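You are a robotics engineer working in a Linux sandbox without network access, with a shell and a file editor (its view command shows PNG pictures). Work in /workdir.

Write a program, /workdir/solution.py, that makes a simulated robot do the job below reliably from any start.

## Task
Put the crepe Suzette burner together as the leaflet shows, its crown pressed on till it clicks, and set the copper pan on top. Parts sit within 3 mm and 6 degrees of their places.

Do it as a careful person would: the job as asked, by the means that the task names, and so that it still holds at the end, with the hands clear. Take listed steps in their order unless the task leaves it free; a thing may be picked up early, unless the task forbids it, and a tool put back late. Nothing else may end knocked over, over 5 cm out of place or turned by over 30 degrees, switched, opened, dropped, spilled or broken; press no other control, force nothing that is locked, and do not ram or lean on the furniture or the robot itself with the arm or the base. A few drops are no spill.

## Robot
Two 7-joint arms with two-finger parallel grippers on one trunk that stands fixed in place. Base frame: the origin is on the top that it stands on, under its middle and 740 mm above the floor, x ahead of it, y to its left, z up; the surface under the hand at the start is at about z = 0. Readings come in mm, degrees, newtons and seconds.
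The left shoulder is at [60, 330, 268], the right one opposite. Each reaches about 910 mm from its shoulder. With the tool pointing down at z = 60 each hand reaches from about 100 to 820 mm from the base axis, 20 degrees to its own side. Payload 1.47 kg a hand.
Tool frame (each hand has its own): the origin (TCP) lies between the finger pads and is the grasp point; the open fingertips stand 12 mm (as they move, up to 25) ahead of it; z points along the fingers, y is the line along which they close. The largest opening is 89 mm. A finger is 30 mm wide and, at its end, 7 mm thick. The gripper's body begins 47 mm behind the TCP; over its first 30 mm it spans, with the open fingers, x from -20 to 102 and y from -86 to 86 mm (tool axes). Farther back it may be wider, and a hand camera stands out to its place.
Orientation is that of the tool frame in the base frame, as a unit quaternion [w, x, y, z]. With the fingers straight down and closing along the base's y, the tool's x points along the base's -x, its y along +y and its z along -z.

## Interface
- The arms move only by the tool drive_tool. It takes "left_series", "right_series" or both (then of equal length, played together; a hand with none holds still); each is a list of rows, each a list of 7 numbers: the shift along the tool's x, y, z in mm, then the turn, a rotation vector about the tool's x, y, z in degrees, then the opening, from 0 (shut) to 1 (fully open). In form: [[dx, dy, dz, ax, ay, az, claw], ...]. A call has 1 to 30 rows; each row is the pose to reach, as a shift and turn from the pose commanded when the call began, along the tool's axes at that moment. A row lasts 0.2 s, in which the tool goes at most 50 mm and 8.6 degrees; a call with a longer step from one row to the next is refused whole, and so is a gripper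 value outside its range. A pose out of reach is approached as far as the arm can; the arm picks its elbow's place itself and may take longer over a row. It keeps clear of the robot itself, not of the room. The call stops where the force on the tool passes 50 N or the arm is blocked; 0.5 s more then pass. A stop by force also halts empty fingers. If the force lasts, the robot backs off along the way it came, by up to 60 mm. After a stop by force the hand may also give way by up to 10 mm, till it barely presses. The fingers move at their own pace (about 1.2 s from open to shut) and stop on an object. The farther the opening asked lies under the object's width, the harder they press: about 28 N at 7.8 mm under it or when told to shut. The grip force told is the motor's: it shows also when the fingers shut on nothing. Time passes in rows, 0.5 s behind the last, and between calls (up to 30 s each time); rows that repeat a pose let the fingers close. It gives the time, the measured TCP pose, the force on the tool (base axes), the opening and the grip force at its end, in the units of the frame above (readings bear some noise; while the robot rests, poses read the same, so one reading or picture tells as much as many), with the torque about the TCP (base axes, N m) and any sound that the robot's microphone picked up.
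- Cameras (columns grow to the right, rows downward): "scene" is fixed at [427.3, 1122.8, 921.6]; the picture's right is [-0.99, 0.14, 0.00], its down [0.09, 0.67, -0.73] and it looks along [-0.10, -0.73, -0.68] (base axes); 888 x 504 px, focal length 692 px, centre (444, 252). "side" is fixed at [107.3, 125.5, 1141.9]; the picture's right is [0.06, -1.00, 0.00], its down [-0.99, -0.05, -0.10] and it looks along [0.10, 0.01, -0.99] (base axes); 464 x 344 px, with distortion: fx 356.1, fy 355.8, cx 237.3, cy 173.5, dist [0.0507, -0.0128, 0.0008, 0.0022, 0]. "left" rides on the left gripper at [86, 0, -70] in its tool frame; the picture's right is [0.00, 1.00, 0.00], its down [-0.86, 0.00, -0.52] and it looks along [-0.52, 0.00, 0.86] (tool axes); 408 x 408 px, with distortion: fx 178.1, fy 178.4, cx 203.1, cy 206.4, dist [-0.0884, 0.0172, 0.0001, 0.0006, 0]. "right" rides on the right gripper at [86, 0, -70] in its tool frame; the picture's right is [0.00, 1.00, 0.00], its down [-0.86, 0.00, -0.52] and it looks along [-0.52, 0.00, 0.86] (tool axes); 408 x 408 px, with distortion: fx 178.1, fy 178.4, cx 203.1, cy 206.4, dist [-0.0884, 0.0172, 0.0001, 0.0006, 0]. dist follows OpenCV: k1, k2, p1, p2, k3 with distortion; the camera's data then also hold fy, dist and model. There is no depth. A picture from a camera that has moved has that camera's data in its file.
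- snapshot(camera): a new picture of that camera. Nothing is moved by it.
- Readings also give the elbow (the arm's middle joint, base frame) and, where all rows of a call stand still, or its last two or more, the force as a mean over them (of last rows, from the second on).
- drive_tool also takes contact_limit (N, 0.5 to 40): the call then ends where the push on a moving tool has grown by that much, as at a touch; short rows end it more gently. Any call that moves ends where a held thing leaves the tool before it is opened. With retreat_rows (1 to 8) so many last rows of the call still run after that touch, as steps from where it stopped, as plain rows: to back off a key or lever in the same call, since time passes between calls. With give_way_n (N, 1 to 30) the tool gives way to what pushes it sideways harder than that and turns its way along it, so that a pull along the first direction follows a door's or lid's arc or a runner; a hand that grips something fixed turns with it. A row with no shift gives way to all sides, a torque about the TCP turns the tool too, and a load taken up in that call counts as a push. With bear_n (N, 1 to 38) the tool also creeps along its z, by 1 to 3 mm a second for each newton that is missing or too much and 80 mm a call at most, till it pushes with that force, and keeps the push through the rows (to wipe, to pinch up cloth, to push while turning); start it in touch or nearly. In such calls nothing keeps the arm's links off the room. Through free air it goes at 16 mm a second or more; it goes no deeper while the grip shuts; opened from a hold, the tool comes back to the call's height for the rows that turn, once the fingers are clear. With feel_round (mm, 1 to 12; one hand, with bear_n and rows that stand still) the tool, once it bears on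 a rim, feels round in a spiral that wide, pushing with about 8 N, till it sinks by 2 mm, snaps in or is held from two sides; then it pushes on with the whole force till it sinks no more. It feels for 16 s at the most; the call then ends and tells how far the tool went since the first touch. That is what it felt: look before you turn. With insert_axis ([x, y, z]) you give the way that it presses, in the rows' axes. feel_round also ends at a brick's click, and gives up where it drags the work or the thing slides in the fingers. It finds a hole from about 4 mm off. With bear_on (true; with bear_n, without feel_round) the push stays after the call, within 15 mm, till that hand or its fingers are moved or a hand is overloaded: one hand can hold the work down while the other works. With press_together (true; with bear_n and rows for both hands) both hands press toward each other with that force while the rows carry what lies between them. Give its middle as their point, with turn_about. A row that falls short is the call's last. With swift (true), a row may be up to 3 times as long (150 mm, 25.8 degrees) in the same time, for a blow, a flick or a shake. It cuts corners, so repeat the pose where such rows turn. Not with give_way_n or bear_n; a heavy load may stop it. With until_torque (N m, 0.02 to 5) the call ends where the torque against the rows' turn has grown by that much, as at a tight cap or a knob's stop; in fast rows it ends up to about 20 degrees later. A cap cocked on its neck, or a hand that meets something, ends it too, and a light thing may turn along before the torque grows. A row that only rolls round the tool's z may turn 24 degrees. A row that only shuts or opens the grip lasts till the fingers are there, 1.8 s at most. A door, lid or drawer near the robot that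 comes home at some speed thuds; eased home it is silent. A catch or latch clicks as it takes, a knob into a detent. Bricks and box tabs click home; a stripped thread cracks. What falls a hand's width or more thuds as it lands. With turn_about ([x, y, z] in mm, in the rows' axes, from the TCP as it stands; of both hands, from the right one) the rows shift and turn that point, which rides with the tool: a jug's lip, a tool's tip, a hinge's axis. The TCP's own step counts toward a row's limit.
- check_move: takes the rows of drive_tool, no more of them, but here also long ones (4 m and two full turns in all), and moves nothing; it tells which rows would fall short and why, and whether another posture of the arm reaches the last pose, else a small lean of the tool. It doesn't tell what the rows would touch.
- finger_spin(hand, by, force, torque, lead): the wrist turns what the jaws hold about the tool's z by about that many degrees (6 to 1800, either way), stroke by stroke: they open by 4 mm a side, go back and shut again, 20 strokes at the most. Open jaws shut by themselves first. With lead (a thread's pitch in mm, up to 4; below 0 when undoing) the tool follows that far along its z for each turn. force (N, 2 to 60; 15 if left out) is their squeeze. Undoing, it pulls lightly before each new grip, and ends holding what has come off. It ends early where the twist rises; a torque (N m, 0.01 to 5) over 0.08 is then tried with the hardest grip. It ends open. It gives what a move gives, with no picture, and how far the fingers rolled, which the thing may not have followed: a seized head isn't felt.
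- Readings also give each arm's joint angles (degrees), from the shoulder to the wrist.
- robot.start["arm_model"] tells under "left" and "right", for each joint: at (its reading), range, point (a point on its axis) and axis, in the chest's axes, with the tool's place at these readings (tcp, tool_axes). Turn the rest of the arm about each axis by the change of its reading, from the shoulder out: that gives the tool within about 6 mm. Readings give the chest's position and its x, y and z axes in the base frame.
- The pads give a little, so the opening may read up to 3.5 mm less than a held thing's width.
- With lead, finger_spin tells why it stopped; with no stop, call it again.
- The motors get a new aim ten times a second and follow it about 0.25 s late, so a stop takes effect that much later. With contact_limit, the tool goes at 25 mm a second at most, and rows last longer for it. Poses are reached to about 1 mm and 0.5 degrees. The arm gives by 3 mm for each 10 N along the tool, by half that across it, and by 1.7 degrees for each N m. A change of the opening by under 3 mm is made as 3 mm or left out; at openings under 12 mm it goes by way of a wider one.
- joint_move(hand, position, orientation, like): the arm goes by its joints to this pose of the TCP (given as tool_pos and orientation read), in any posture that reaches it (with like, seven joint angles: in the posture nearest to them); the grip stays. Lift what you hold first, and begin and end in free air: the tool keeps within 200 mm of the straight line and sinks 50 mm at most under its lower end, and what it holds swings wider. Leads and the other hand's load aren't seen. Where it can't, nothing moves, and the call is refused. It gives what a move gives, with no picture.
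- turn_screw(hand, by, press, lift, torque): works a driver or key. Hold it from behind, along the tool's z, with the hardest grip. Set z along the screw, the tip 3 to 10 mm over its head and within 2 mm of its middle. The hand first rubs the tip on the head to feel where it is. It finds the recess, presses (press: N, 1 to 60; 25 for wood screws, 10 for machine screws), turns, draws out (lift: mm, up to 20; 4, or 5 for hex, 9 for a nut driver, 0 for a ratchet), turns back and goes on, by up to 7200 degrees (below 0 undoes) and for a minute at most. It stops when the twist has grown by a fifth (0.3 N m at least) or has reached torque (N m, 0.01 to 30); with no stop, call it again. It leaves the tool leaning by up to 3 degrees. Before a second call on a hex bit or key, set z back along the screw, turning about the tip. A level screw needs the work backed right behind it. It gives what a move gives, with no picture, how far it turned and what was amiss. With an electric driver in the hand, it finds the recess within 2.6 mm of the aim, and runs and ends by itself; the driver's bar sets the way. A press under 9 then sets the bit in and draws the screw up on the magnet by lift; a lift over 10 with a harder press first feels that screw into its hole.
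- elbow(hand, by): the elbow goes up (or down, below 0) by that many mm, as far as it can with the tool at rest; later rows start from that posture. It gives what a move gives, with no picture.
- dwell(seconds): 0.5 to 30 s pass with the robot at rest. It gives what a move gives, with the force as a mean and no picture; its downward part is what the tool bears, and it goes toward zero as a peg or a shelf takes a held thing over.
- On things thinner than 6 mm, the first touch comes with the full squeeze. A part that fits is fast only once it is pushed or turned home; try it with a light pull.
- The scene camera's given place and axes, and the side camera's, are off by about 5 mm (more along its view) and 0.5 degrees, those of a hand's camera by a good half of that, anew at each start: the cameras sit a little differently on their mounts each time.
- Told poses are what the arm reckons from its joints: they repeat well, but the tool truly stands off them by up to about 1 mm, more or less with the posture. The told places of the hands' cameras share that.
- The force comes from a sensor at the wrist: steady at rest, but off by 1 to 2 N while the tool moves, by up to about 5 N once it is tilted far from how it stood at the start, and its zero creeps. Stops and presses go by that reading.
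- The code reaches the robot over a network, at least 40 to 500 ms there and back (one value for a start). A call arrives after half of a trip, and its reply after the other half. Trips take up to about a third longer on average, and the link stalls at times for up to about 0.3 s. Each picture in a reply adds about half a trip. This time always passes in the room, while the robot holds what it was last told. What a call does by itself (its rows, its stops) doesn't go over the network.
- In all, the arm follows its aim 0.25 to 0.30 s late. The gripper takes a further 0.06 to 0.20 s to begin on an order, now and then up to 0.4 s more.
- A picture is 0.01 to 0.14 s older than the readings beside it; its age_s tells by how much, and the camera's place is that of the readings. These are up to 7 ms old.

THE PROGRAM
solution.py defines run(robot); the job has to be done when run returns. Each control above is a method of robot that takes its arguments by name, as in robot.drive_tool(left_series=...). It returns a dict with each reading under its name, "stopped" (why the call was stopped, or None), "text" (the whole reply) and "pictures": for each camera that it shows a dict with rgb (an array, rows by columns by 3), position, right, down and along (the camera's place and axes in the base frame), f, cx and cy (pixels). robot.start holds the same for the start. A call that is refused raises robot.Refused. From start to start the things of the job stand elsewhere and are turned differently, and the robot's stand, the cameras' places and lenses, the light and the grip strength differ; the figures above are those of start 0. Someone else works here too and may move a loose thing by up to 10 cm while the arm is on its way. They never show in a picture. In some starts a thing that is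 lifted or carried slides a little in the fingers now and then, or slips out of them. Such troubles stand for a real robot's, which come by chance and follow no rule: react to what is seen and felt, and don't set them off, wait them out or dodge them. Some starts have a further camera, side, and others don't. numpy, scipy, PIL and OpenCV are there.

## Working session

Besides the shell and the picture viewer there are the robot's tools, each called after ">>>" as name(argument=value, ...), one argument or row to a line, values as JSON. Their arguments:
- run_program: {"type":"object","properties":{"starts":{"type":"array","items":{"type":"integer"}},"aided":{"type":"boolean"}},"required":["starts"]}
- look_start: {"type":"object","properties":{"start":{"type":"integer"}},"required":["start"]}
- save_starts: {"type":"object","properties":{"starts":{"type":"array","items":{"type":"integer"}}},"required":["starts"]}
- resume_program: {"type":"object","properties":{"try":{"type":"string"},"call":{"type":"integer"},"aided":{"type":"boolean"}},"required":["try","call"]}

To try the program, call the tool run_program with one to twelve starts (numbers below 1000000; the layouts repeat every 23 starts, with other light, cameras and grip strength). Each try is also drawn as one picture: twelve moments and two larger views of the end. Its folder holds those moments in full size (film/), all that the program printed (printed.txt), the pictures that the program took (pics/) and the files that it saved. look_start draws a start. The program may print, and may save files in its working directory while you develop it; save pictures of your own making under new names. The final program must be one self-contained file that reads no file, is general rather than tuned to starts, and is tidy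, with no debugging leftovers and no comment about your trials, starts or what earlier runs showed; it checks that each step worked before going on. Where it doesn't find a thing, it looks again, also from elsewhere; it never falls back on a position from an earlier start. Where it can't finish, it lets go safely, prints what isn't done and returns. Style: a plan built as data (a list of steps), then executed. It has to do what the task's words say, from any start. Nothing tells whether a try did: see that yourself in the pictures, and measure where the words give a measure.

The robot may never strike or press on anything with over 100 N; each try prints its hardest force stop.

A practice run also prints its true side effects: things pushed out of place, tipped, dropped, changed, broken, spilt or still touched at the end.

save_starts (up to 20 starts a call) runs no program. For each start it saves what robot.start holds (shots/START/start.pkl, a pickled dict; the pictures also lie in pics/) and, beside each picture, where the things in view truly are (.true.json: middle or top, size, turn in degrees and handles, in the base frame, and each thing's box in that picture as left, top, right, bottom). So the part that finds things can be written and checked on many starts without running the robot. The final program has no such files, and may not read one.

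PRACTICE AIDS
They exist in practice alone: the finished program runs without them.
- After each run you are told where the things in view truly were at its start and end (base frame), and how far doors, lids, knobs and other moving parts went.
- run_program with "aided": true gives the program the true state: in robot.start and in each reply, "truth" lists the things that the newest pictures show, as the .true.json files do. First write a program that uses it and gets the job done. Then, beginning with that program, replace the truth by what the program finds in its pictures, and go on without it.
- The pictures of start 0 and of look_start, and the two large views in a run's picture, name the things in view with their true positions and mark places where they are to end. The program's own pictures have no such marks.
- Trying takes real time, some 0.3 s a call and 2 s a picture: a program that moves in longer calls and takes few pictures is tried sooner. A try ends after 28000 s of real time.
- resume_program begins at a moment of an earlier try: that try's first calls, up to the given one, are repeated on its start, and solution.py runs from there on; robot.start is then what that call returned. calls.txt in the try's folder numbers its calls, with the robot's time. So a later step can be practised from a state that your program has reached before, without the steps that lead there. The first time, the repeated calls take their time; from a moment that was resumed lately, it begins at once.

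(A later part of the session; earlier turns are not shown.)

```bash
cd /workdir; cat src/f_hand.py src/g_cell.py
```

```text
# ----------------------------------------------------------------------------
# The hands
# ----------------------------------------------------------------------------

class Trouble(Exception):
    """Something did not go as it should have."""


class Lost(Trouble):
    """A thing is not where it was thought to be."""

    def __init__(self, thing):
        super().__init__(f"the {thing.shape.name} is not where it was")
        self.thing = thing


class Thing:
    """A shape that stands on the table or rides on a bearer: another thing or a hand."""

    def __init__(self, shape, pose, bearer=None):
        self.shape, self.bearer = shape, bearer
        self.pose = pose
        self.fitted = False

    @property
    def pose(self):
        return self.bearer.pose @ self.local if self.bearer else self.local

    @pose.setter
    def pose(self, pose):
        self.local = inverse(self.bearer.pose) @ pose if self.bearer else pose

    def ride_on(self, bearer):
        pose, self.bearer = self.pose, bearer
        self.pose = pose


class Hand:
    """One arm with its gripper, as the robot's controls move it."""

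    def __init__(self, robot, name):
        self.robot, self.name = robot, name
        self.arm = Arm(name, robot.start)
        self.mount = None
        self.load, self.load_gap = None, 0.0
        self.opening = FULL_GAP
        self.free_height = 0.0   # the height at which it last left the free air
        self.heard = ""
        self.play = np.eye(4)
        self.read(robot.start)

    @property
    def pose(self):
        return self.reading @ self.play

    def read(self, reply):
        w, *vector = reply[f"{self.name}_orientation"]
        self.reading = frame(reply[f"{self.name}_tool_pos"], Rotation.from_quat([*vector, w]).as_matrix())
        self.joints = np.array(reply[f"{self.name}_joint angles"])
        self.gap = reply[f"{self.name}_finger_gap"]
        self.heard += reply.get("heard") or ""

    def follow_camera(self, picture):
        """Reckon the tool's pose from its camera's, which takes in the joints' play."""
        self.play = inverse(self.reading) @ camera_pose(picture) @ inverse(CAMERA)

    def command(self, control, **arguments):
        """Call one of the robot's controls. Gives the reason why it was stopped, if it was."""
        reply = control(**arguments)
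        self.read(reply)
        if self.load and (self.gap < self.load_gap / 2 or "left the tool" in (reply["stopped"] or "")):
            thing, self.load = self.load, None
            thing.ride_on(None)
            raise Lost(thing)
        return reply["stopped"]

    def balls(self):
        """Balls in the tool frame that cover the gripper and its load."""
        if not self.load:
            return gripper_balls(self.gap)
        points = carry(self.load.local, self.load.shape.edges[:, :3])
        points = points[np.unique(points // 20, axis=0, return_index=True)[1]]
        return np.vstack([gripper_balls(self.gap), np.c_[points, np.full(len(points), 3)]])

    def glide(self, target, pace=20.0, **options):
        """Move the tool straight to a pose, by `pace` mm a row."""
        twist = to_twist(inverse(self.pose) @ target)
        count = int(np.clip(np.ceil(max(length(twist[:3]) / pace, length(twist[3:]) / 5)), 1, 29))
        rows = [[*(twist * min(row / count, 1)).tolist(), self.opening / FULL_GAP] for row in range(1, count + 2)]
        self.command(self.robot.drive_tool, **{f"{self.name}_series": rows}, **options)

    def rise(self, height):
        self.glide(shift(z=height) @ self.pose, 12 if self.load else 20)

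    def withdraw(self):
        """Go straight back up into the free air."""
        if self.pose[Z, 3] < self.free_height - 5:
            self.rise(self.free_height - self.pose[Z, 3])

    def grip(self, opening):
        self.opening = opening
        self.glide(self.pose)

    def swing(self, goal):
        """Go straight through joint space to a posture, in legs that the controller accepts."""
        poses = self.arm.tool(np.linspace(self.joints, goal, 21))
        places = poses[:, :3, 3]
        bow = length(places - np.linspace(places[0], places[-1], 21)).max()
        if bow < 100 and places[:, Z].min() > places[[0, -1], Z].min() - 30:
            *vector, w = Rotation.from_matrix(poses[-1, :3, :3]).as_quat().tolist()
            try:
                stopped = self.command(self.robot.joint_move, hand=self.name, position=places[-1].tolist(),
                                       orientation=[w, *vector], like=goal.tolist())
            except self.robot.Refused as refusal:
                if abs(goal - self.joints).max() < 15:
                    raise Trouble(f"the {self.name} arm cannot go on: {refusal}") from None
            else:
                if stopped:
                    raise Trouble(f"the {self.name} arm was stopped: {stopped}")
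                return
        self.swing((self.joints + goal) / 2)
        self.swing(goal)


# ----------------------------------------------------------------------------
# The work cell: what stands where, and how the arms get about and look around in it
# ----------------------------------------------------------------------------

LOOSE_THINGS = Block(shift(), 85, half_x=3000, half_y=3000)  # the layer in which anything may stand
RESTS = np.array([(azimuth, back, 0, elbow, 0, 180 - back - elbow, 0)
                  for azimuth in (-55, -30, -80, 0, -105, 15, 35)
                  for back, elbow in ((-45, 135), (-20, 115), (-20, 135), (-5, 95), (-5, 125))], float)
ARM_MARGIN = 10.0             # added where the arms come near each other
FAIR_COST = 25.0
SURE, PLAUSIBLE = 0.33, 0.2   # the least score of a fit from close by, and of one from afar
LIKELY = 0.38                 # the least likeness on a chart
ASKEW = (3, 3, 4, 4, 4, 4)    # the spread of a part that may not have gone into its place


def level(place, turning, height=0.5):
    """The spread of a thing that stands on a level surface."""
    return np.array([place, place, height, 0.1, 0.1, turning])


class Cell:
    def __init__(self, robot):
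        self.robot = robot
        self.hands = [Hand(robot, name) for name in ("left", "right")]
        self.things = []
        self.doubted = set()

    def thing(self, shape):
        return next(thing for thing in self.things if thing.shape is shape)

    def other(self, hand):
        return self.hands[hand is self.hands[0]]

    def riders(self, thing):
        return [rider for rider in self.things if rider.bearer is thing]

    # Moving

    def room(self, hand, without=None, close=False):
        """The blocks that a hand has to keep off, but for the other arm's moving links."""
        other = self.other(hand).arm
        blocks = POLE + other.column + [other.shoulder_room, FENCE]
        for thing in self.things:
            if thing is not without and thing is not hand.load:
                known = close and BASE in (thing.shape, getattr(thing.bearer, "shape", None))
                blocks += [block.placed(thing.pose, 4 if known else 1) for block in thing.shape.bulk]
        return blocks

    def free_places(self, part, attitude):
        """Poses in which a part may be set aside on the table, where both hands reach it."""
        blocks = self.room(self.hands[0], part) + self.hands[0].arm.column
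        spots = np.array([(x, y, 10) for x in range(200, 561, 30) for y in range(-300, 301, 30)])
        gaps = np.min([block.distance(spots) for block in blocks], 0)
        merits = np.minimum(gaps, 120) - 0.15 * length(spots - (320, 0, 10))
        poses = [upright(*spot[:2], 0, yaw) @ attitude
                 for spot in spots[np.argsort(-merits)[:9:3]] for yaw in range(0, 360, 30)]
        return [pose for pose in poses
                if min(block.distance(carry(pose, part.shape.edges[::5, :3])).min() for block in blocks) > 15]

    @staticmethod
    def arm_blocks(hand, joints):
        centres, radii = hand.arm.balls(joints, gripper_balls(FULL_GAP))
        return [Block(shift(*centre) @ shift(z=-radius), 2 * radius, radius)
                for centre, radius in zip(centres, radii + ARM_MARGIN) if radius > 15 + ARM_MARGIN]

    def air(self, hand):
        """The blocks that bound the free air in which an arm travels."""
        other = self.other(hand)
        return self.room(hand) + [LOOSE_THINGS] + self.arm_blocks(other, other.joints)

    def travel(self, hand, joints):
        """Take an arm through free air to a posture."""
        hand.withdraw()
        path = hand.arm.path(hand.joints, joints, hand.balls(), self.air(hand))
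        if path is None:
            raise Trouble(f"there is no way through for the {hand.name} arm")
        hand.free_height = 0.0
        for posture in path[1:]:
            hand.swing(posture)
        hand.free_height = hand.pose[Z, 3]

    def convey(self, hand, joints):
        """Take an arm with its load to a posture, as low over the table as the things on it allow."""
        arm, balls, air = hand.arm, hand.balls(), self.air(hand)
        room = [block for block in air if block is not LOOSE_THINGS]
        if arm.clearance(hand.joints, balls, room) < 5:
            hand.withdraw()
        raised = arm.nearest(shift(z=max(hand.free_height - hand.pose[Z, 3], 0)) @ hand.pose, hand.joints)
        guide = raised is not None and arm.path(raised, joints, balls, air)
        path = guide and arm.low_path([hand.joints, *guide], balls, room)
        if not path:
            self.travel(hand, joints)
            return
        hand.free_height = max(hand.free_height, arm.tool(joints)[Z, 3])
        for posture in path[1:]:
            hand.swing(posture)
        hand.free_height = hand.pose[Z, 3]

    def rest(self, hand, passing):
        """Where an arm may stay folded up, clear of these postures of the other; None if it does already."""
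        rests, balls = np.vstack([hand.joints, RESTS]), gripper_balls(FULL_GAP)
        spare = hand.arm.clearance(rests, balls, self.room(hand) + [LOOSE_THINGS])
        spare = np.where(spare > 7, np.minimum(spare + 25, 60), -np.inf)
        for joints in passing:
            spare = np.minimum(spare, hand.arm.clearance(rests, balls, self.arm_blocks(self.other(hand), joints)))
        spare[0] += 5 if length(RESTS - hand.joints).min() < 20 else -np.inf
        best = np.argmax(spare - 0.2 * np.arange(len(rests)))
        return rests[best] if best else None

    def make_way(self, hand, stances=()):
        """Fold the other arm up, so that this one can take these stances."""
        other = self.other(hand)
        if not hand.load:
            hand.withdraw()
        other.withdraw()
        stops = [hand.joints] + [found.joints for found in stances]
        rest = self.rest(other, [joints for a, b in zip(stops, stops[1:]) for joints in passage(a, b, 25)[1:]])
        if rest is None:
            return
        if (other.arm.clearance(rest, other.balls(), self.arm_blocks(hand, hand.joints)) < 20
                or other.arm.path(other.joints, rest, other.balls(), self.air(other)) is None):
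            own = self.rest(hand, np.linspace(other.joints, rest, 6))
            if own is not None:
                self.travel(hand, own)
        self.travel(other, rest)

    def outlook(self, hand, tools, limit=FAIR_COST):
        """The best stance in free air among these poses of the tool, if there is any."""
        return best_stance(hand.arm, tools, 0, hand.balls(), self.air(hand), limit, hand.joints)

    def look_from(self, hand, joints):
        """The view of a hand's camera in this posture, or None if the arm cannot get there."""
        try:
            self.travel(hand, joints)
        except Lost:
            raise
        except Trouble:
            return None
        return self.look(hand.name)

    def look_over(self, hand, place, heights):
        """Views of a place by a hand's camera, from as many sides as there are heights."""
        self.make_way(hand)
        yaws = []
        for height in heights:
            options = {yaw: self.outlook(hand, [
                upright(*place[:2], height, yaw) @ shift(0.2 * height) @ turn(Y, tilt) @ FINGERS_DOWN
                for tilt in (0, 15, -15)], 12) for yaw in range(0, 360, 20)}
            merits = {yaw: abs(wrap(np.subtract(yaws, yaw))).min(initial=120) / 12 - found.cost
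                      for yaw, found in options.items() if found}
            for yaw in sorted(merits, key=merits.get, reverse=True)[:3]:
                view = self.look_from(hand, options[yaw].joints)
                if view:
                    yaws.append(yaw)
                    yield view
                    break

    # Looking

    def view(self, camera, picture):
        balls = [block.balls() for block in POLE + self.hands[0].arm.column + self.hands[1].arm.column]
        carrier = None
        for hand in self.hands:
            covering = np.column_stack(hand.arm.balls(hand.joints, gripper_balls(hand.gap)))
            balls.append(covering[:LOWER_BALLS.start] if hand.name == camera else covering)
            carrier = hand if hand.name == camera else carrier
        if carrier is None:
            return View(picture, np.eye(4), np.vstack(balls))
        carrier.follow_camera(picture)
        mount = np.eye(4) if carrier.mount is None else carrier.mount
        return View(picture, mount, np.vstack(balls), carrier.pose, carrier.gap)

    def look(self, camera):
        return self.view(camera, self.robot.snapshot(camera=camera)["pictures"][camera])

    def screens(self, thing):
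        """What stands near enough to hide a thing, apart from its riders."""
        return [(near.pose, near.shape.solid) for near in self.things if near is not thing
                and near.bearer is not thing and length((near.pose - thing.pose)[:3, 3]) < 220]

    def whole(self, thing):
        """The shape of a thing with all that rides on it."""
        riders = [(rider.shape, rider.local) for rider in self.riders(thing)]
        return joined([(thing.shape, np.eye(4))] + riders) if riders else thing.shape

    def match(self, thing, views, spread, pose=None):
        """Fit a thing, with its riders, to these views, from its own pose or from another."""
        pose = thing.pose if pose is None else pose
        attitude = thing.shape.attitude(pose)
        stand = pose @ inverse(attitude)
        if not thing.bearer:
            stand = upright(*stand[:2, 3], 0, yaw_of(stand))
        spread = np.multiply(spread, (1, 1, 1, 1, 1, bool(thing.shape.period) or attitude is not UPRIGHT))
        return fit(self.whole(thing), stand @ attitude, views, spread, self.screens(thing), stand)

    def measure(self, thing, views, spread):
        """Correct a thing's pose by these views."""
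        found = self.match(thing, views, spread)
        if found.score < SURE:
            raise Lost(thing)
        thing.pose = found.pose

    def check_around(self, thing, view):
        """Make sure that the neighbours of a thing have not been moved."""
        for near in self.things:
            if (not near.bearer and near.shape is not LEAFLET and near not in self.doubted
                    and near not in (thing, thing.bearer) and length((near.pose - thing.pose)[:2, 3]) < 260):
                found = self.match(near, [view], level(4, 4))
                if found.score < SURE / 2 and found.extent > 80:
                    self.doubted.add(near)
                    raise Lost(near)

    def pick_out(self, thing, chart, allowed, least=PLAUSIBLE):
        """Look for a thing on a chart, where nothing else stands. Tells whether it was found."""
        points = np.dstack([chart.places, np.full(allowed.shape, 1.0)])
        others = [near for near in self.things if near is not thing and near.bearer is not thing]
        for block in POLE[:1] + [hand.arm.column[0] for hand in self.hands] + [
                replace(block, bore=0).placed(near.pose) for near in others for block in near.shape.bulk]:
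            allowed = allowed & (np.maximum(block.distance(points), block.least) > 7)
        for pose, likeness in chart.candidates(thing.shape, allowed, 6):
            if likeness < LIKELY:
                break
            pose = min(turns_of(thing.shape, pose), key=lambda turned: abs(yaw_of(inverse(thing.pose) @ turned)))
            if GUARD in [part.shape for part in [thing] + self.riders(thing)]:
                pose = best_turn(self.whole(thing), pose, chart.views, self.screens(thing))
            found = self.match(thing, chart.views, level(3, 4), pose)
            if found.score > least:
                thing.pose = found.pose
                return True
        return False

    def inspect(self, thing):
        """Look at a thing from close by, to tell which way round it and its riders stand. Gives the views."""
        place = thing.pose[:3, 3]
        height = max(carry(thing.pose, self.whole(thing).edges[:, :3])[:, Z].max() + 56, 140)
        for hand in sorted(self.hands, key=lambda hand: abs(length(place[:2] - hand.arm.shoulder[:2]) - 380)):
            if hand.mount is None:
                self.calibrate(hand)
            views = list(self.look_over(hand, place, [height] * 3))
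            if views:
                break
        else:
            raise Trouble(f"no hand can look at the {thing.shape.name}")
        self.measure(thing, views, level(4, 4))
        for part in [thing] + self.riders(thing):
            if part.shape.lookalikes and not part.fitted:
                fits = [self.match(part, views, level(1, 1), part.pose @ twin)
                        for twin in [np.eye(4), *part.shape.lookalikes]]
                part.pose = max(fits, key=lambda found: found.score).pose
        return views

    def sweep(self, azimuths):
        """Views of the whole table: from the fixed cameras and from each hand at these bearings."""
        views = []
        for hand in self.hands:
            self.make_way(hand)
            for azimuth in azimuths:
                foot = shift(*hand.arm.shoulder[:2])
                found = self.outlook(hand, [
                    foot @ turn(Z, -hand.arm.side * (azimuth + more)) @ upright(reach, 0, 330) @ turn(Y, -8)
                    @ turn(Z, 180) @ FINGERS_DOWN for more, reach in ((0, 330), (0, 260), (-15, 260), (15, 260))])
                views.append(found and self.look_from(hand, found.joints))
        self.make_way(self.hands[0])
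        views += [self.look(camera) for camera in self.robot.start["pictures"] if camera in ("scene", "side")]
        return [view for view in views if view]

    def table_chart(self, views):
        chart = Chart(views, (-300, -950), (950, 950), 2.5)
        return chart, between(chart.places[..., X], -150, 800) & (abs(chart.places[..., Y]) < 800)

    def find_again(self, thing):
        """Find a thing that has gone from its place, and which way round it stands."""
        if thing.bearer:
            self.search(thing.bearer)
            views = self.inspect(thing.bearer)
            found = plainest([self.match(thing, views, spread) for spread in (level(1, 1), ASKEW)])
            if found.score > SURE:
                thing.pose = found.pose
                return
            thing.ride_on(None)
            thing.fitted = False
        self.search(thing)
        if thing.shape in (GUARD, RACK, SUPPORT):
            self.inspect(thing)

    def search(self, thing):
        """Look for a thing near its last place first, then all over the table."""
        was = thing.pose[:3, 3]
        for hand in sorted(self.hands, key=lambda hand: (not hand.load, length(hand.pose[:3, 3] - was))):
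            views = []
            for view in self.look_over(hand, was, (240, 240, 300)):
                views.append(view)
                chart = Chart(views, was[:2] - 330, was[:2] + 330)
                if len(views) > 1 and self.pick_out(thing, chart, length(chart.places - was[:2]) < 170, SURE):
                    return
        if not self.pick_out(thing, *self.table_chart(self.sweep((95, 50, 0, -45)))):
            raise Trouble(f"the {thing.shape.name} is nowhere to be seen")

    def calibrate(self, hand):
        """Find out how a hand's camera sits on it, by looking at one thing from several sides."""
        def awkwardness(thing):
            distance = length(thing.pose[:2, 3] - hand.arm.shoulder[:2])
            return abs(distance - 340) - 130 * (thing.shape is BASE)

        standing = [thing for thing in self.things if thing.shape in (BASE, GUARD, RACK, CROWN, REGULATOR)]
        for thing in sorted((thing for thing in standing if not thing.bearer), key=awkwardness):
            views, poses = [], []
            lowest = 135 + 50 * any(rider.shape is GUARD for rider in self.riders(thing))
            for view in self.look_over(hand, thing.pose[:3, 3], np.add(lowest, (80, 0, 0, 80, 0))):
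                seen = self.match(thing, [view], (5, 5, 4, 0.5, 0.5, 3))
                if seen.score < SURE:
                    raise Lost(thing)
                views.append(view)
                poses.append(seen.pose)
            if len(views) > 3:
                mount, pose, score = mounting(self.whole(thing), views, poses, self.screens(thing))
                if score < SURE:
                    raise Lost(thing)
                hand.mount, thing.pose = mount, pose
                return
        raise Trouble(f"the {hand.name} hand cannot look at anything from enough sides")
```

```bash
cd /workdir; cat src/h_hold.py src/i_plan.py; cat mot.py mot.sh
```

```text
# ----------------------------------------------------------------------------
# Handling a part
# ----------------------------------------------------------------------------

HIGH = 110.0        # a hand comes to a part from this far above
LIFT = 28.0         # and lifts it this high before it carries it off
CLOSE_LOOK = 45.0   # the last look at a part is taken from this far above its grasp
TOUCH = 8.0         # N, the push that counts as a touch
HOME = 4.0          # a part that stops no higher than this over its place has gone in
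# Spreads of a held part along the tool's axes: as it was, slid a little, slid far, prying the fingers apart.
IN_FINGERS = [(0.03, 0.3, 0.03, 0.5, 0.04, 0.5), (1.5, 0.3, 1.5, 0.5, 2, 0.5), (4.5, 0.3, 4.5, 0.5, 6, 0.5),
              (2, 1, 2, 4, 3, 2)]
NUDGES = [(0, 0.9), (0, -0.9), (1.5, 0), (-1.5, 0), (3, 0), (-3, 0), (0, 1.8), (0, -1.8), (4.5, 0), (-4.5, 0)]


@dataclass
class Hold:
    """One hand's dealings with one part, from taking it to letting it go."""

    cell: Cell
    hand: Hand
    part: Thing
    grasp: Grasp
    take: Stance
    put: Stance
    cost: float

    @classmethod
    def easiest(cls, cell, parts, places, hover, failed, most):
        """The hand, part and grasp that make for the easiest reach at both ends, if there are any."""
        best = None
        for part, hand in product(parts, cell.hands):
            room = cell.room(hand, part, close=True)
            for grasp in sorted(part.shape.grasps, key=lambda grasp: grasp.cost):
                cost = grasp.cost + 2 * (hand.mount is None) + sum(
                    5 + 5 * (earlier.grasp is grasp) for earlier in failed if earlier.hand is hand)
                limit = (best.cost if best else most) - cost
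                take = best_stance(hand.arm, [pose @ grasp.tool for pose in turns_of(part.shape, part.pose)],
                                   HIGH, grasp.balls(grasp.opening), room, limit)
                put = take and best_stance(hand.arm, [pose @ grasp.tool for pose in places],
                                           hover, grasp.balls(grasp.release), room, limit - take.cost, take.joints)
                if put:
                    best = cls(cell, hand, part, grasp, take, put, cost + take.cost + put.cost)
        return best

    @property
    def goal(self):
        return self.put.tool @ inverse(self.grasp.tool)

    def seize(self):
        """Go to the part, look at it twice on the way down, and shut the fingers on it."""
        cell, hand, part, grasp = self.cell, self.hand, self.part, self.grasp
        if hand.mount is None:
            cell.calibrate(hand)
        if not part.shape.period:
            part.pose = self.take.tool @ inverse(grasp.tool)
        cell.make_way(hand, [self.take, self.put])
        hand.grip(grasp.opening)
        cell.travel(hand, self.take.joints)
        views = [cell.look(hand.name)]
        cell.measure(part.bearer or part, views, level(4, 3))
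        cell.check_around(part, views[0])
        back = shift(z=-grasp.inset)
        hand.glide(shift(z=0 if grasp.inset else CLOSE_LOOK) @ part.pose @ grasp.tool @ back, contact_limit=TOUCH)
        views.append(cell.look(hand.name))
        cell.measure(part, views[1:], level(1.5, 1.5))
        cell.measure(part, views, level(1, 1))
        hand.glide(part.pose @ grasp.tool, contact_limit=TOUCH)
        if length((hand.pose - part.pose @ grasp.tool)[:3, 3]) < 4:
            hand.grip(0)
            if abs(hand.gap - grasp.width) < 3.5:
                return
            hand.grip(grasp.opening)
        hand.glide(hand.pose @ back)
        raise Lost(part)

    def take_up(self):
        hand, part = self.hand, self.part
        self.seize()
        part.ride_on(hand)
        part.local[Y, 3] = inverse(self.grasp.tool)[Y, 3]
        hand.load, hand.load_gap = part, hand.gap
        self.look()
        hand.rise(LIFT)
        self.look()

    def look(self):
        """Take a view, and see from it how the part lies in the fingers: it may have swung or slid."""
        hand, part = self.hand, self.part
        view = self.cell.look(hand.name)
        pivot = hand.pose @ shift(z=finger_reach(hand.gap) - 10)
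        fits = [fit(part.shape, part.pose, [view], spread, self.cell.screens(part), pivot) for spread in IN_FINGERS]
        if max(found.score for found in fits) > SURE:
            part.pose = plainest(fits).pose
        elif fits[0].extent > 100:
            raise Trouble(f"it does not show how the {part.shape.name} lies in the fingers")
        return view

    def set_down(self, place, hover, poise):
        """Carry the part over a place, line it up and lower it. Tells whether it went home."""
        cell, hand, part, grasp = self.cell, self.hand, self.part, self.grasp
        put = best_stance(hand.arm, [pose @ inverse(part.local) for pose in turns_of(part.shape, place.pose)], hover,
                          grasp.balls(grasp.release), cell.room(hand, close=True), 2 * FAIR_COST, hand.joints)
        if put is None:
            raise Trouble(f"the {hand.name} hand cannot reach the place")
        turned = turn(Z, yaw_of(inverse(place.pose) @ put.tool @ part.local))

        def aim(height, nudge=(0, 0)):
            return shift(z=height) @ place.pose @ shift(*nudge) @ turned @ inverse(part.local)

        def look(spread):
            view = self.look()
            if place.bearer:
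                cell.measure(place.bearer, [view], spread)

        cell.make_way(hand, [put])
        cell.convey(hand, put.joints)
        look(level(3, 2))
        for _ in range(3):
            hand.glide(aim(poise), contact_limit=TOUCH)
            look(level(1, 0.7))
            if length(to_twist(inverse(hand.pose) @ aim(poise))) < 1.5:
                break
        lowest, middle, nudges = np.inf, np.zeros(2), []
        nudge = middle
        while True:
            hand.glide(aim(-6, nudge), pace=3, contact_limit=TOUCH)
            self.look()
            height = part.pose[Z, 3] - place.pose[Z, 3]
            if height < lowest - 3:
                lowest, middle, nudges = height, nudge, list(NUDGES)
            if height < HOME or not nudges:
                return height < HOME
            nudge = middle + nudges.pop(0)
            hand.glide(aim(height + 4, nudge), pace=3)

    def lower(self):
        """Bring the part straight down till it rests on something."""
        hand = self.hand
        height = carry(self.part.pose, self.part.shape.edges[:, :3])[:, Z].min()
        hand.glide(shift(z=-height - 6) @ hand.pose, pace=5, contact_limit=TOUCH)

    def let_go(self, bearer):
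        hand, grasp = self.hand, self.grasp
        self.part.ride_on(bearer)
        hand.load = None
        hand.grip(grasp.release)
        if grasp.inset:
            hand.glide(hand.pose @ shift(z=-grasp.inset))


# ----------------------------------------------------------------------------
# The steps of the job. Each can be begun again from wherever a trouble left it.
# ----------------------------------------------------------------------------

ATTEMPTS = 7
TOLERANCE, TURN_TOLERANCE = 2.7, 5.0
PAN_SEAT = shift(z=112)
CLICK = "snap"


class Step:
    def put_aside(self, cell):
        """Set down safely whatever the step has in hand."""


class FindLeaflet(Step):
    """The leaflet and the wall behind it bound the space that the arms may use."""

    title = "find the leaflet"

    def do(self, cell):
        views = [cell.view(*shown) for shown in cell.robot.start["pictures"].items()]
        for nod in (20, -40, 20, None):
            chart = Chart(views, (-300, -1000), (1200, 1000), 6.0)
            allowed = between(length(chart.places), 300, 950) & (chart.places[..., X] > 0)
            pose, likeness = chart.candidates(LEAFLET, allowed, 1)[0]
            if likeness > 0.6:
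                cell.things.append(Thing(LEAFLET, fit(LEAFLET, pose, views, level(5, 2, 2)).pose))
                return
            if nod:
                for hand in cell.hands:
                    hand.glide(hand.pose @ turn(Y, nod), contact_limit=TOUCH)
                views += [cell.look(hand.name) for hand in cell.hands]
        raise Trouble("the leaflet is nowhere to be seen")


class FindParts(Step):
    title = "find the parts"

    def __init__(self):
        self.missing = [BASE, PAN, GUARD, RACK, CROWN, WICK, REGULATOR, CUP]
        self.bearings = cycle([(80, 15, -50), (110, 50, -20), (95, 30, -5)])
        self.views = []

    def do(self, cell):
        self.views += cell.sweep(next(self.bearings))
        chart, allowed = cell.table_chart(self.views)
        for shape in list(self.missing):
            thing = Thing(shape, np.eye(4))
            if cell.pick_out(thing, chart, allowed):
                cell.things.append(thing)
                self.missing.remove(shape)
        if self.missing:
            raise Trouble(f"the {self.missing[0].name} is nowhere to be seen")
        rack = cell.thing(RACK)
        cell.things += [Thing(SUPPORT, rack.pose @ slot @ shift(2.5), rack) for slot in SLOTS]


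@dataclass
class Inspect(Step):
    title: str
    shape: Shape

    def do(self, cell):
        cell.inspect(cell.thing(self.shape))


@dataclass
class Fitting(Step):
    """Take a part, set it in its place on the burner and see that it sits there."""

    title: str
    shape: Shape
    seat: np.ndarray  # its pose on the base
    mate: Shape       # the part that it has to fit
    hover: float      # it is brought to this height above its seat
    poise: float      # and lined up at this one

    def __post_init__(self):
        self.hold = self.aside = None
        self.failed = []

    def middle(self, cell):
        """The base's pose, shifted under the part's mate, wherever that has come to sit."""
        base, mate = cell.thing(BASE), cell.thing(self.mate)
        return upright(*mate.pose[:2, 3], base.pose[Z, 3], yaw_of((mate if self.mate.period else base).pose))

    def place(self, cell):
        return Thing(self.shape, self.middle(cell) @ self.seat, cell.thing(BASE))

    def choices(self, cell):
        """Lists of the poses in which the part may end, the better list first."""
        return [turns_of(self.shape, self.place(cell).pose)]

    def do(self, cell):
        try:
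            if not self.hold or not self.hold.part.fitted:
                self.bring(cell)
            self.check(cell)
        except Lost as lost:
            if self.hold and lost.thing is self.hold.part and not lost.thing.bearer:
                self.guess_fall(cell, lost.thing)
            raise
        except Trouble:
            self.failed += [self.hold] if self.hold else []
            self.put_aside(cell)
            raise

    def guess_fall(self, cell, part):
        """A part that has slipped out right over its old place or its new one is first looked for there."""
        for place in (self.aside, self.place(cell)):
            if place.bearer and length((part.pose - place.pose)[:2, 3]) < 15:
                part.ride_on(place.bearer)
                part.pose, part.fitted = place.pose, place is not self.aside

    def fetch(self, cell):
        """Take the part up. If no hand can bring it to its place in one go, it is first set aside."""
        for _ in range(3):
            parts = [self.hold.part] if self.hold else [
                thing for thing in cell.things if thing.shape is self.shape and not thing.fitted]
            for places in self.choices(cell):
                hold = Hold.easiest(cell, parts, places, self.hover, self.failed, FAIR_COST)
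                if hold:
                    self.hold, self.seat = hold, inverse(self.middle(cell)) @ hold.goal
                    if hold.part.bearer is not cell.thing(BASE):
                        self.aside = Thing(self.shape, hold.part.pose, hold.part.bearer)
                    hold.take_up()
                    return
            for attitude in (UPRIGHT, self.shape.attitude(parts[0].pose)):
                hold = hold or Hold.easiest(
                    cell, parts, cell.free_places(parts[0], attitude), HIGH, self.failed, 3 * FAIR_COST)
            if not hold:
                break
            self.hold, self.aside = hold, Thing(self.shape, hold.goal)
            hold.take_up()
            self.put_aside(cell)
            self.failed = []
        raise Trouble(f"no hand can bring the {self.shape.name} to its place")

    def bring(self, cell):
        if not self.hold or not self.hold.hand.load:
            self.fetch(cell)
        self.hold.hand.heard = ""
        if not self.hold.set_down(self.place(cell), self.hover, self.poise):
            raise Trouble(f"the {self.shape.name} does not go in")
        self.hold.let_go(cell.thing(BASE))
        self.hold.part.pose, self.hold.part.fitted = self.place(cell).pose, True

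    def check(self, cell):
        hand, part, base = self.hold.hand, self.hold.part, cell.thing(BASE)
        if hand.pose[Z, 3] < hand.free_height - CLOSE_LOOK:
            hand.rise(CLOSE_LOOK)
            views = [cell.look(hand.name)]
            hand.rise(self.hover - 10)
            views.append(cell.look(hand.name))
        else:
            views = list(cell.look_over(hand, base.pose[:3, 3], (210, 210)))
        cell.measure(base, views, level(1, 0.7))
        found = cell.match(part, views, level(1, 1))
        if found.score < SURE:
            found = cell.match(part, views, ASKEW)
        off = inverse(self.place(cell).pose) @ found.pose
        if found.score < SURE:
            raise Lost(part)
        part.pose = found.pose
        if (length(off[:2, 3]) > TOLERANCE or off[Z, 3] > HOME or lean_of(off) > TURN_TOLERANCE
                or self.shape.period and abs(yaw_of(off)) > TURN_TOLERANCE):
            part.fitted = False
            raise Trouble(f"the {self.shape.name} does not sit right")

    def put_aside(self, cell):
        if self.hold and self.hold.hand.load:
            try:
                self.hold.set_down(self.aside, HIGH, 25)
            except Lost:
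                raise
            except Trouble:
                self.hold.lower()
            self.hold.let_go(self.aside.bearer)
            self.hold.hand.withdraw()


class PanFitting(Fitting):
    def choices(self, cell):
        """The handle points as in the leaflet if there is room for it, else any way in which there is."""
        blocks = POLE + [block for hand in cell.hands for block in hand.arm.column]
        blocks += [block.placed(cell.thing(LEAFLET).pose) for block in LEAFLET.bulk if block.least < 0]

        def room(pose):
            return min(block.distance(carry(pose, PAN.edges[PAN.edges[:, X] > 110, :3])).min() for block in blocks)

        poses = [self.middle(cell) @ turn(Z, yaw) @ PAN_SEAT for yaw in range(0, 360, 20)]
        return [poses[:1]] * bool(room(poses[0]) > 20) + [[pose for pose in poses if room(pose) > 45]]


class PressCrown(Step):
    """Push on the crown with the fingertips, one to each side of the stem, unless it has clicked."""

    title = "press the crown on till it clicks"
    gap = 26.0

    def do(self, cell):
        crown = cell.thing(CROWN)
        if not any(CLICK in hand.heard for hand in cell.hands):
            self.press(cell, crown)
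        crown.local[Z, 3] = 50

    def press(self, cell, crown):
        on_top = pinches(shift(z=14), self.gap, self.gap, [0])[0].tool
        options = [(best_stance(hand.arm, [pose @ on_top for pose in turns_of(CROWN, crown.pose)], 70,
                                gripper_balls(self.gap), cell.room(hand, crown, close=True), like=hand.joints), hand)
                   for hand in cell.hands if hand.mount is not None]
        found, hand = min(options, key=lambda option: option[0].cost if option[0] else np.inf)
        if not found:
            raise Trouble("no hand can reach the crown")
        crown.pose = found.tool @ inverse(on_top)
        cell.make_way(hand, [found])
        hand.grip(self.gap)
        cell.travel(hand, found.joints)
        cell.measure(crown.bearer, [cell.look(hand.name)], level(3, 2))
        hand.glide(shift(z=4) @ crown.pose @ on_top, contact_limit=TOUCH)
        for push in (20, 38):
            hand.glide(shift(z=-18) @ crown.pose @ on_top, pace=1, contact_limit=push)
            hand.glide(shift(z=4) @ crown.pose @ on_top)
            if CLICK in hand.heard:
                return
        raise Trouble("the crown has not clicked")


class StandBack(Step):
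    title = "take the hands away"

    def do(self, cell):
        for hand in cell.hands:
            cell.make_way(hand)


def build_plan():
    """The job, in the order of the leaflet's drawings."""
    return [
        FindLeaflet(),
        FindParts(),
        Fitting("set the fuel cup in the base's ring", CUP, shift(z=24), BASE, hover=80, poise=16),
        Fitting("put the wick block in the cup", WICK, shift(z=28), CUP, hover=70, poise=38),
        Fitting("set the crown over the stem", CROWN, shift(z=52), WICK, hover=60, poise=36),
        PressCrown(),
        Fitting("lay the regulator on the crown", REGULATOR, upright(0, 0, 65, -90), WICK, hover=50, poise=26),
        Inspect("see where the wind guard has its window", GUARD),
        Fitting("set the wind guard over them", GUARD, shift(z=16), BASE, hover=95, poise=62),
        Inspect("see which way the pan supports face", RACK),
        *[Fitting(f"set pan support {number} in its notch", SUPPORT, turn(Z, notch) @ shift(58.5, 0, 70), GUARD,
                  hover=60, poise=37) for number, notch in enumerate(NOTCHES, 1)],
        PanFitting("set the pan on top", PAN, PAN_SEAT, BASE, hover=48, poise=15),
        StandBack(),
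    ]


def carry_out(step, cell):
    """Do a step. After a trouble, look for whatever has gone astray and begin it again."""
    astray = None
    for _ in range(ATTEMPTS):
        try:
            if astray:
                cell.find_again(astray)
                astray = None
            step.do(cell)
            return True
        except Trouble as trouble:
            print(f"{step.title}: {trouble}")
            astray = trouble.thing if isinstance(trouble, Lost) else astray
    return False


def run(robot):
    cell, plan = Cell(robot), build_plan()
    for index, step in enumerate(plan):
        if not carry_out(step, cell):
            for wind_up in (step.put_aside, StandBack().do):
                with suppress(Trouble):
                    wind_up(cell)
            print("Not done:", "; ".join(left.title for left in plan[index:]))
            return
    print("The burner is put together and the pan is on top.")
exec(open('dev.py').read())
import builtins
S={}
def glide(self,target,pace=20,**o):
    q=self.arm.nearest(target,self.joints)
    if q is not None: self.joints=q
    self.reading=target; self.gap=max(self.opening,S.get('w',0) if self.opening==0 else 0)
def swing(self,goal):
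    if self.load:
        P=self.arm.tool(np.linspace(self.joints,goal,9))@self.load.local; d=length(np.diff(P[:,:3,3],axis=0)).sum()
        S['way']+=d; S['high']+=d*(P[:,Z,3]>60).mean(); S['lean']=max(S['lean'],max(map(lean_of,P))); S['xmin']=min(S['xmin'],P[:,X,3].min())
        if max(map(lean_of,P))>25 and '/' not in S['o'][-1]: S['o'][-1]+='/'
    S['n']+=1; self.joints=goal; self.reading=self.arm.tool(goal)
Hand.glide,Hand.swing=glide,swing
Cell.look=lambda s,c:1; Cell.measure=Cell.check_around=lambda *a:None; Hold.look=lambda s:1
Cell.match=lambda s,t,v,sp,pose=None:Fit(t.pose if pose is None else pose,.8 if pose is None or np.allclose(pose,t.pose) else .4,200)
mounting=lambda sh,v,p,sc:(np.eye(4),p[0],.8)
_seize=Hold.seize
def seize(s): S['w']=s.grasp.width; S['o'].append(f'{s.part.shape.name.split()[-1][:1]}{s.hand.name[0].upper()}{s.cost:.0f}'); _seize(s)
Hold.seize=seize
_press=PressCrown.press
def press(s,c,k):
    try: _press(s,c,k)
    except Trouble as t:
        if 'clicked' not in str(t): raise
PressCrown.press=press
_route=Arm.path
def route(s,*a):
    t=time.time(); r=_route(s,*a); S['t']=max(S['t'],time.time()-t)
    if r is None: S['fail']+=1; pickle.dump((s.side,np.array(a[:2]),a[2],[vars(b) for b in a[3]]),open(f'/tmp/fail_{S["s"]}_{S["fail"]}.pkl','wb'))
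    return r
Arm.path=route
def print(m): S['o'].append('['+m.split(': ')[-1].replace('there is no way through for the ','NW ')[:20]+']')
_low=Arm.low_path
def low(*a):
    r=_low(*a); S['o'][-1]+='' if r else '^'; return r
Arm.low_path=low
seed=int(sys.argv[2]) if len(sys.argv)>2 else 0
for s in (range(int(sys.argv[1]),23,2) if sys.argv[1] in '01' else map(int,sys.argv[1].strip(',').split(','))):
    Fake.start=pickle.load(open(f'shots/{s}/start.pkl','rb')); c=Cell(Fake); t0=time.time(); R=np.random.default_rng(seed)
    S.update(s=s,o=[],way=0,high=0,lean=0,xmin=999,n=0,t=0,fail=0)
    for t in truth(s):
        Sh,P=truth_pose(t)
        if Sh: c.things.append(Thing(Sh,P))
    if not any(t.shape is RACK for t in c.things): sp=[t for t in c.things if t.shape is SUPPORT]; c.things.append(Thing(RACK,np.mean([t.pose for t in sp],0)@shift(-2.5,0,-4)))
    c.things=[t for t in c.things if t.shape is not SUPPORT]+[Thing(SUPPORT,c.thing(RACK).pose@k@shift(2.5),c.thing(RACK)) for k in SLOTS]
    if seed:
        for t in c.things:
            if not t.bearer: t.pose=t.pose@upright(*R.normal(0,4,2),0,R.normal(0,2))
    have={t.shape for t in c.things}
    for st in build_plan()[2:]:
        if getattr(st,'shape',CROWN) in have and not carry_out(st,c): S['o'].append('FAILED'); break
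    builtins.print(s,*S['o'],f"| way{S['way']:.0f} high{S['high']/S['way']:.2f} lean{S['lean']:.0f} x{S['xmin']:.0f} n{S['n']} none{S['fail']} t{S['t']:.0f}/{time.time()-t0:.0f}",flush=True)
#!/bin/bash
cd /workdir; export OMP_NUM_THREADS=1 OPENBLAS_NUM_THREADS=1; rm -f /tmp/fail_*; (python mot.py 0 $1 > o0.txt 2>&1 & python mot.py 1 $1 > o1.txt 2>&1; wait); cat o0.txt o1.txt | sort -n
```

```bash
cd /workdir; cat dev.py | head -70; cat t3.py; cat devhook.py; cat build.sh lg.sh rs.py
```

```text
import pickle,time,sys,glob,os
exec(''.join(open(f).read() for f in sorted(glob.glob('src/[a-e]_*.py'))+['devtruth.py']))
from show_truth import truth
from geo import save,grid
from meas import pack
np.set_printoptions(suppress=True,linewidth=200,precision=2)
ST0=pickle.load(open('shots/0/start.pkl','rb')); ARMS={h:Arm(h,ST0) for h in('left','right')}
FIXED=np.vstack([b.balls() for b in POLE+ARMS['left'].column+ARMS['right'].column])
def start_view(st,cam):
    B=[FIXED]
    for h,a in ARMS.items():
        c,r=a.balls(st[h+'_joint angles'],gripper_balls(89)); b=np.c_[c,r]; B.append(b[:10] if h==cam else b)
    return View(st['pictures'][cam],np.eye(4),np.vstack(B),ARMS[cam].tool(st[cam+'_joint angles']) if cam in ARMS else None)
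def load(run,n,mount=np.eye(4)):
    p=pickle.load(open(f'runs/{run}/{n}.pkl','rb')); v=View(p,mount,FIXED,p['tool'],p['gap']); v.p=p
    v.hand=min(ARMS,key=lambda h:length(ARMS[h].tool(p['joints'])[:3,3]-p['tool'][:3,3])); return v
def draw(v,items,zoom=2,crop=True,label=''):
    im=cv2.resize((255*np.clip(v.rgb/215.,0,1)**.75).astype(np.uint8),None,fx=zoom,fy=zoom,interpolation=cv2.INTER_CUBIC); U=[]
    for shape,pose,screens in items:
        E=v.visible(shape,pose,screens)
        if len(E)<2: continue
        uv,st=v.project(inverse(v.pose)@pose,E); n=st[:,::-1]*(1,-1)/length(st)[:,None]; o,d=v.seek(uv,n,1.25); U.append(uv)
        for q,ok in zip(uv,(d>0)&(abs(o)<.6)): cv2.circle(im,np.int32(((q+.5)*zoom-.5)*16),9,(0,255,0) if ok else (255,0,0),-1,cv2.LINE_AA,4)
    if crop and U:
        U=np.vstack(U); lo=np.maximum((U.min(0)-12)*zoom,0).astype(int); hi=((U.max(0)+12)*zoom).astype(int); im=np.ascontiguousarray(im[lo[1]:hi[1],lo[0]:hi[0]])
    cv2.putText(im,label,(2,12),0,.45,(255,0,255),1); return im
def err(shape,P,T):
    d=to_twist(inverse(T)@P)
    if shape.period==0: d=np.r_[P[:3,3]-T[:3,3],lean_of(P),0,0]
    else: d[5]=wrap(d[5],shape.period)
    return d.round(1)
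exec(''.join(open(f).read() for f in sorted(glob.glob('src/[f-i]_*.py'))))
SH={s.name:s for s in (BASE,CUP,WICK,CROWN,REGULATOR,GUARD,SUPPORT,RACK,PAN,LEAFLET)}
class Fake:
    start=ST0
def replay(run,n):
    p=pickle.load(open(f'runs/{run}/v{n}.pkl','rb')); c=Cell(Fake)
    for h,(q,g) in zip(c.hands,p['arms']):
        h.joints,h.gap,h.reading=q,g,h.arm.tool(q)
        if h.name==p['camera']: h.reading=p["tool"]; h.mount=p['mount']
    for name,P,b in p['things']: c.things.append(Thing(SH[name],P))
    for t,(name,P,b) in zip(c.things,p['things']):
        if b=='hand': h=min(c.hands,key=lambda h:length((h.pose-P)[:3,3])); h.load=t; t.ride_on(h)
        elif b: t.ride_on(c.thing(SH[b]))
    v=c.view(p['camera'],p); v.p=p; return c,v
def true_of(v,shape,near=None):
    T=[(P,t) for t in v.p['truth'] for S,P in [truth_pose(t)] if S is shape]
    return T[0][0] if near is None else min(T,key=lambda k:length((k[0]-near)[:2,3]))[0]
from dev import *
s=6; Fake.start=pickle.load(open(f'shots/{s}/start.pkl','rb')); c=Cell(Fake)
for t in truth(s):
    Sh,P=truth_pose(t)
    if Sh: c.things.append(Thing(Sh,P)); print(Sh.name,P[:2,3],round(yaw_of(P)),end='; ')
h=c.hands[0]; print(); print(h.arm.clearance(RESTS,gripper_balls(89),c.room(h)+[LOOSE_THINGS]).round().reshape(-1,3).T)
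for k in c.hands: k.mount=np.eye(4)
R=c.thing(RACK).pose[:3,3]; r=c.hands[1]
cl=h.arm.clearance(RESTS,gripper_balls(89),c.room(h)+[LOOSE_THINGS])
for q in RESTS[cl>7]:
    h.joints=q; h.reading=h.arm.tool(q); o=[]
    for height in (140,180):
      o.append([(yaw,round(f.cost)) for yaw in range(0,360,20) for f in [c.outlook(r,[upright(*R[:2],height,yaw)@shift(.2*height)@turn(Y,t)@FINGERS_DOWN for t in (0,15,-15)],12)] if f])
    print(q,o)
r.joints=RESTS[0]
print([(yaw,round(f.cost)) for yaw in range(0,360,20) for f in [c.outlook(h,[upright(*R[:2],140,yaw)@shift(.2*140)@turn(Y,t)@FINGERS_DOWN for t in (0,15,-15)],12)] if f])

import pickle,time,traceback
np.set_printoptions(suppress=True,linewidth=200,precision=1)
_L=open('log.txt','w'); _S=dict(n=0,truth=[],t=0,cell=None,views={})
def log(*a): print(f"{_S['t']:.0f}",*[np.round(x,2).tolist() if isinstance(x,(np.ndarray,float)) else x for x in a],file=_L,flush=True)
_print=print
def print(*a,**k):
    if 'file' not in k: log('PRINT',*a); a=(' '.join(map(str,a))[:130],)
    _print(*a,**k)
def _true(shape,pose):
    c=[]
    for t in _S['truth']:
        try: S,P=truth_pose(t)
        except Exception: continue
        if S and S.name==shape.name: c.append((length(P[:2,3]-pose[:2,3]),P,t))
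    if not c: return ''
    _,P,t=min(c,key=lambda k:k[0]); z=t['foot_top_z'][0]
    return f"err[{pose[0,3]-P[0,3]:.1f} {pose[1,3]-P[1,3]:.1f} z{pose[2,3]:.1f}/{z} y{float(wrap(yaw_of(pose)-yaw_of(P),shape.period)) if shape.period else 0:.1f} t{lean_of(pose):.1f}/{t['tilt']}]"
_fit=fit
def fit(shape,pose,views,spread,screens=(),pivot=None,hunt=True):
    t=time.time(); f=_fit(shape,pose,views,spread,screens,pivot,hunt)
    log(f"  fit {shape.name.split()[-1]} v{[getattr(v,'n','s') for v in views]} s{f.score:.2f} e{f.extent:.0f} d{to_twist(inverse(pose)@f.pose).round(1).tolist()}",_true(shape,f.pose),f'{time.time()-t:.1f}s')
    return f
_mounting=mounting
def mounting(*a):
    r=_mounting(*a); log('  mount',to_twist(r[0]),'score',r[2],_true(a[0],r[1])); return r
_cand=Chart.candidates
def _c(self,shape,allowed,count):
    r=_cand(self,shape,allowed,count); log(f'  cand {shape.name.split()[-1]} l{r[0][1]:.2f}',r[0][0][:2,3],_true(shape,r[0][0])); return r
Chart.candidates=_c
_view=Cell.view
def _v(self,camera,picture):
    v=_view(self,camera,picture); _S['n']+=1; v.n=_S['n']
    h=[h for h in self.hands if h.name==camera]
    pickle.dump(dict(picture,camera=camera,tool=v.tool,gap=h[0].gap if h else 89,mount=inverse(v.told)@v.pose,arms=[(k.joints,k.gap) for k in self.hands],truth=_S.get('last'),
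        things=[(t.shape.name,t.pose,'hand' if isinstance(t.bearer,Hand) else t.bearer and t.bearer.shape.name) for t in self.things]),open(f'v{v.n}.pkl','wb'))
    return v
Cell.view=_v
_easiest=Hold.easiest.__func__
def _ea(cls,*a):
    c=_easiest(cls,*a)
    if not c: log('--- no choice'); return c
    log('--- choice',c.hand.name,'cost',c.cost,'grasp',[id(g) for g in c.part.shape.grasps].index(id(c.grasp)),'tilt',180-lean_of(c.grasp.tool)); return c
Hold.easiest=classmethod(_ea)
_co=carry_out
def carry_out(step,cell):
    log('=====',step.title); r=_co(step,cell)
    if isinstance(step,Fitting) and r: log('DONE',step.shape.name.split()[-1],to_twist(inverse(step.seat)@step.hold.part.local).round(1),_true(step.shape,step.hold.part.pose),step.hold.hand.heard)
    return r
_plain=plainest
def plainest(fits):
    f=_plain(fits)
    if len(fits)>1: log('  plain',[k is f for k in fits].index(True))
    return f
_lk=Hold.look
def _l(self,*a):
    v=_lk(self,*a); log('  held z',self.part.pose[2,3],'off',to_twist(self.part.local@self.grasp.tool).round(1)); return v
Hold.look=_l
class _R:
    def __init__(s,r): s.r=r; s.Refused=r.Refused; s.start=r.start; s.take(r.start)
    def take(s,r):
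        _S['t']=r.get('time') or _S['t']
        if r.get('truth') and r.get('pictures'):
            _S['last']=r['truth']; names={t['name'] for t in r['truth']}
            _S['truth']=[t for t in _S['truth'] if t['name'] not in names]+list(r['truth'])
    def __getattr__(s,n):
        def f(**k):
            h=k.get('hand') or [q[:-7] for q in list(k)+['right_series'] if q.endswith('_series')][0]
            try: r=getattr(s.r,n)(**k)
            except s.Refused as e: log('REFUSED',n,h,np.round(k.get('like',[])),str(e)[:200]); raise
            s.take(r)
            if n!='snapshot': log(n[:5],h[:1],np.round(r[h+'_tool_pos'],1),'F',np.round(r[h+'_force']),'gap',r[h+'_finger_gap'],*(['q',np.round(r[h+'_joint angles']).astype(int),'dq',abs(np.subtract(r[h+'_joint angles'],k['like'])).max()] if n=='joint_move' else []),'STOP '+r['stopped'][:60] if r['stopped'] else '','HEARD '+str(r['heard']) if r.get('heard') else '')
            return r
        return f
_run=run
def run(robot):
    try: _run(_R(robot))
    except Exception: log(traceback.format_exc()); _print(traceback.format_exc()[-300:])
#!/bin/bash
cd /workdir
if [ "$1" = final ]; then cat src/*.py > solution.py; else cat src/*.py devtruth.py devhook.py $2 > solution.py; fi
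python -c "exec(open('solution.py').read().replace(\"open('log.txt','w')\",'None'))" && wc -l solution.py
#!/bin/bash
# lg.sh RUN from-pattern nlines
awk "/$2/{f=1} f" /workdir/runs/$1/log.txt | head -${3:-40} | sed -E 's/ [0-9.]+s$//; s/-0\.0/0/g; s/\.0([], ])/\1/g; s/, /,/g; s/  +/ /g' | cut -c1-${4:-135}
import sys,re,glob
# rs.py RUNPREFIX : one-line-per-event summary
for d in sorted(glob.glob(f'runs/{sys.argv[1]}*'),key=lambda d:int(d.split('start')[1])):
    L=open(d+'/log.txt').read().split('\n'); o=[]; tries=0; step=''
    for i,l in enumerate(L):
        if ' ===== ' in l: tries=0; step=l.split('===== ')[1]
        if 'STOP stopped in row' in l: tries+=1
        if 'left the tool' in l or 'thud' in l: o.append('SLIP@'+l.split()[0]+l[l.index('['):l.index(']')+1].replace(' ',''))
        if 'REFUSED' in l: o.append('R')
        if 'Traceback' in l: o.append('CRASH '+L[-3][-100:])
        if ' DONE ' in l:
            e=re.search(r'err\[(\S+) (\S+) z(\S+)/(\S+) y(\S+) t',l); w=l.split()[2][:3]
            o.append(f"{w}{tries if tries!=1 else ''}"+(f"!{e[1]},{e[2]}" if e and max(abs(float(e[1])),abs(float(e[2])))>1.8 else '')+('*' if 'snap' in l else ''))
    print(d[5:],*o)
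```

```bash
cd /workdir; sed -i 's/.round().reshape(-1,3).T/.round().reshape(-1,5).T/' t3.py; python t3.py; python mot.py 6, 
```

```text
burner base [401. -54.] 85; fuel cup [110.  71.] -102; wick block [229.  90.] 136; flame regulator [309.54 138.12] 12; wind guard [510. 167.] 88; pan support [ 30.05 153.57] -35; pan support [ 56.05 190.57] -35; pan support [ 82.05 227.57] -35; copper pan [724.49  64.99] -101; burner crown [  36. -209.] -106; leaflet [394. 359.] 4; slotted block [ 55. 191.] -35; 
[[-176.  -75. -243.  -28. -247.  -68. -107.]
 [-273. -129. -364.  -20. -369.  -29.  -32.]
 [-269. -127. -344.  -20. -344.  -29.  -32.]
 [-329. -161. -434.  -14. -440.   -4.   16.]
 [-317. -158. -362.  -14. -367.   -4.   16.]]
[35. -5.  0. 95.  0. 90.  0.] [[], []]
[ 35.  -5.   0. 125.   0.  60.   0.] [[], []]
[(200, 12)]
6 cR4 bR2 cR6 rR3 gL1 [no hand can look at ] [no hand can look at ] [no hand can look at ] [no hand can look at ] [no hand can look at ] [no hand can look at ] [no hand can look at ] FAILED | way2147 high0.34 lean1 x36 n60 none0 t2/30
```

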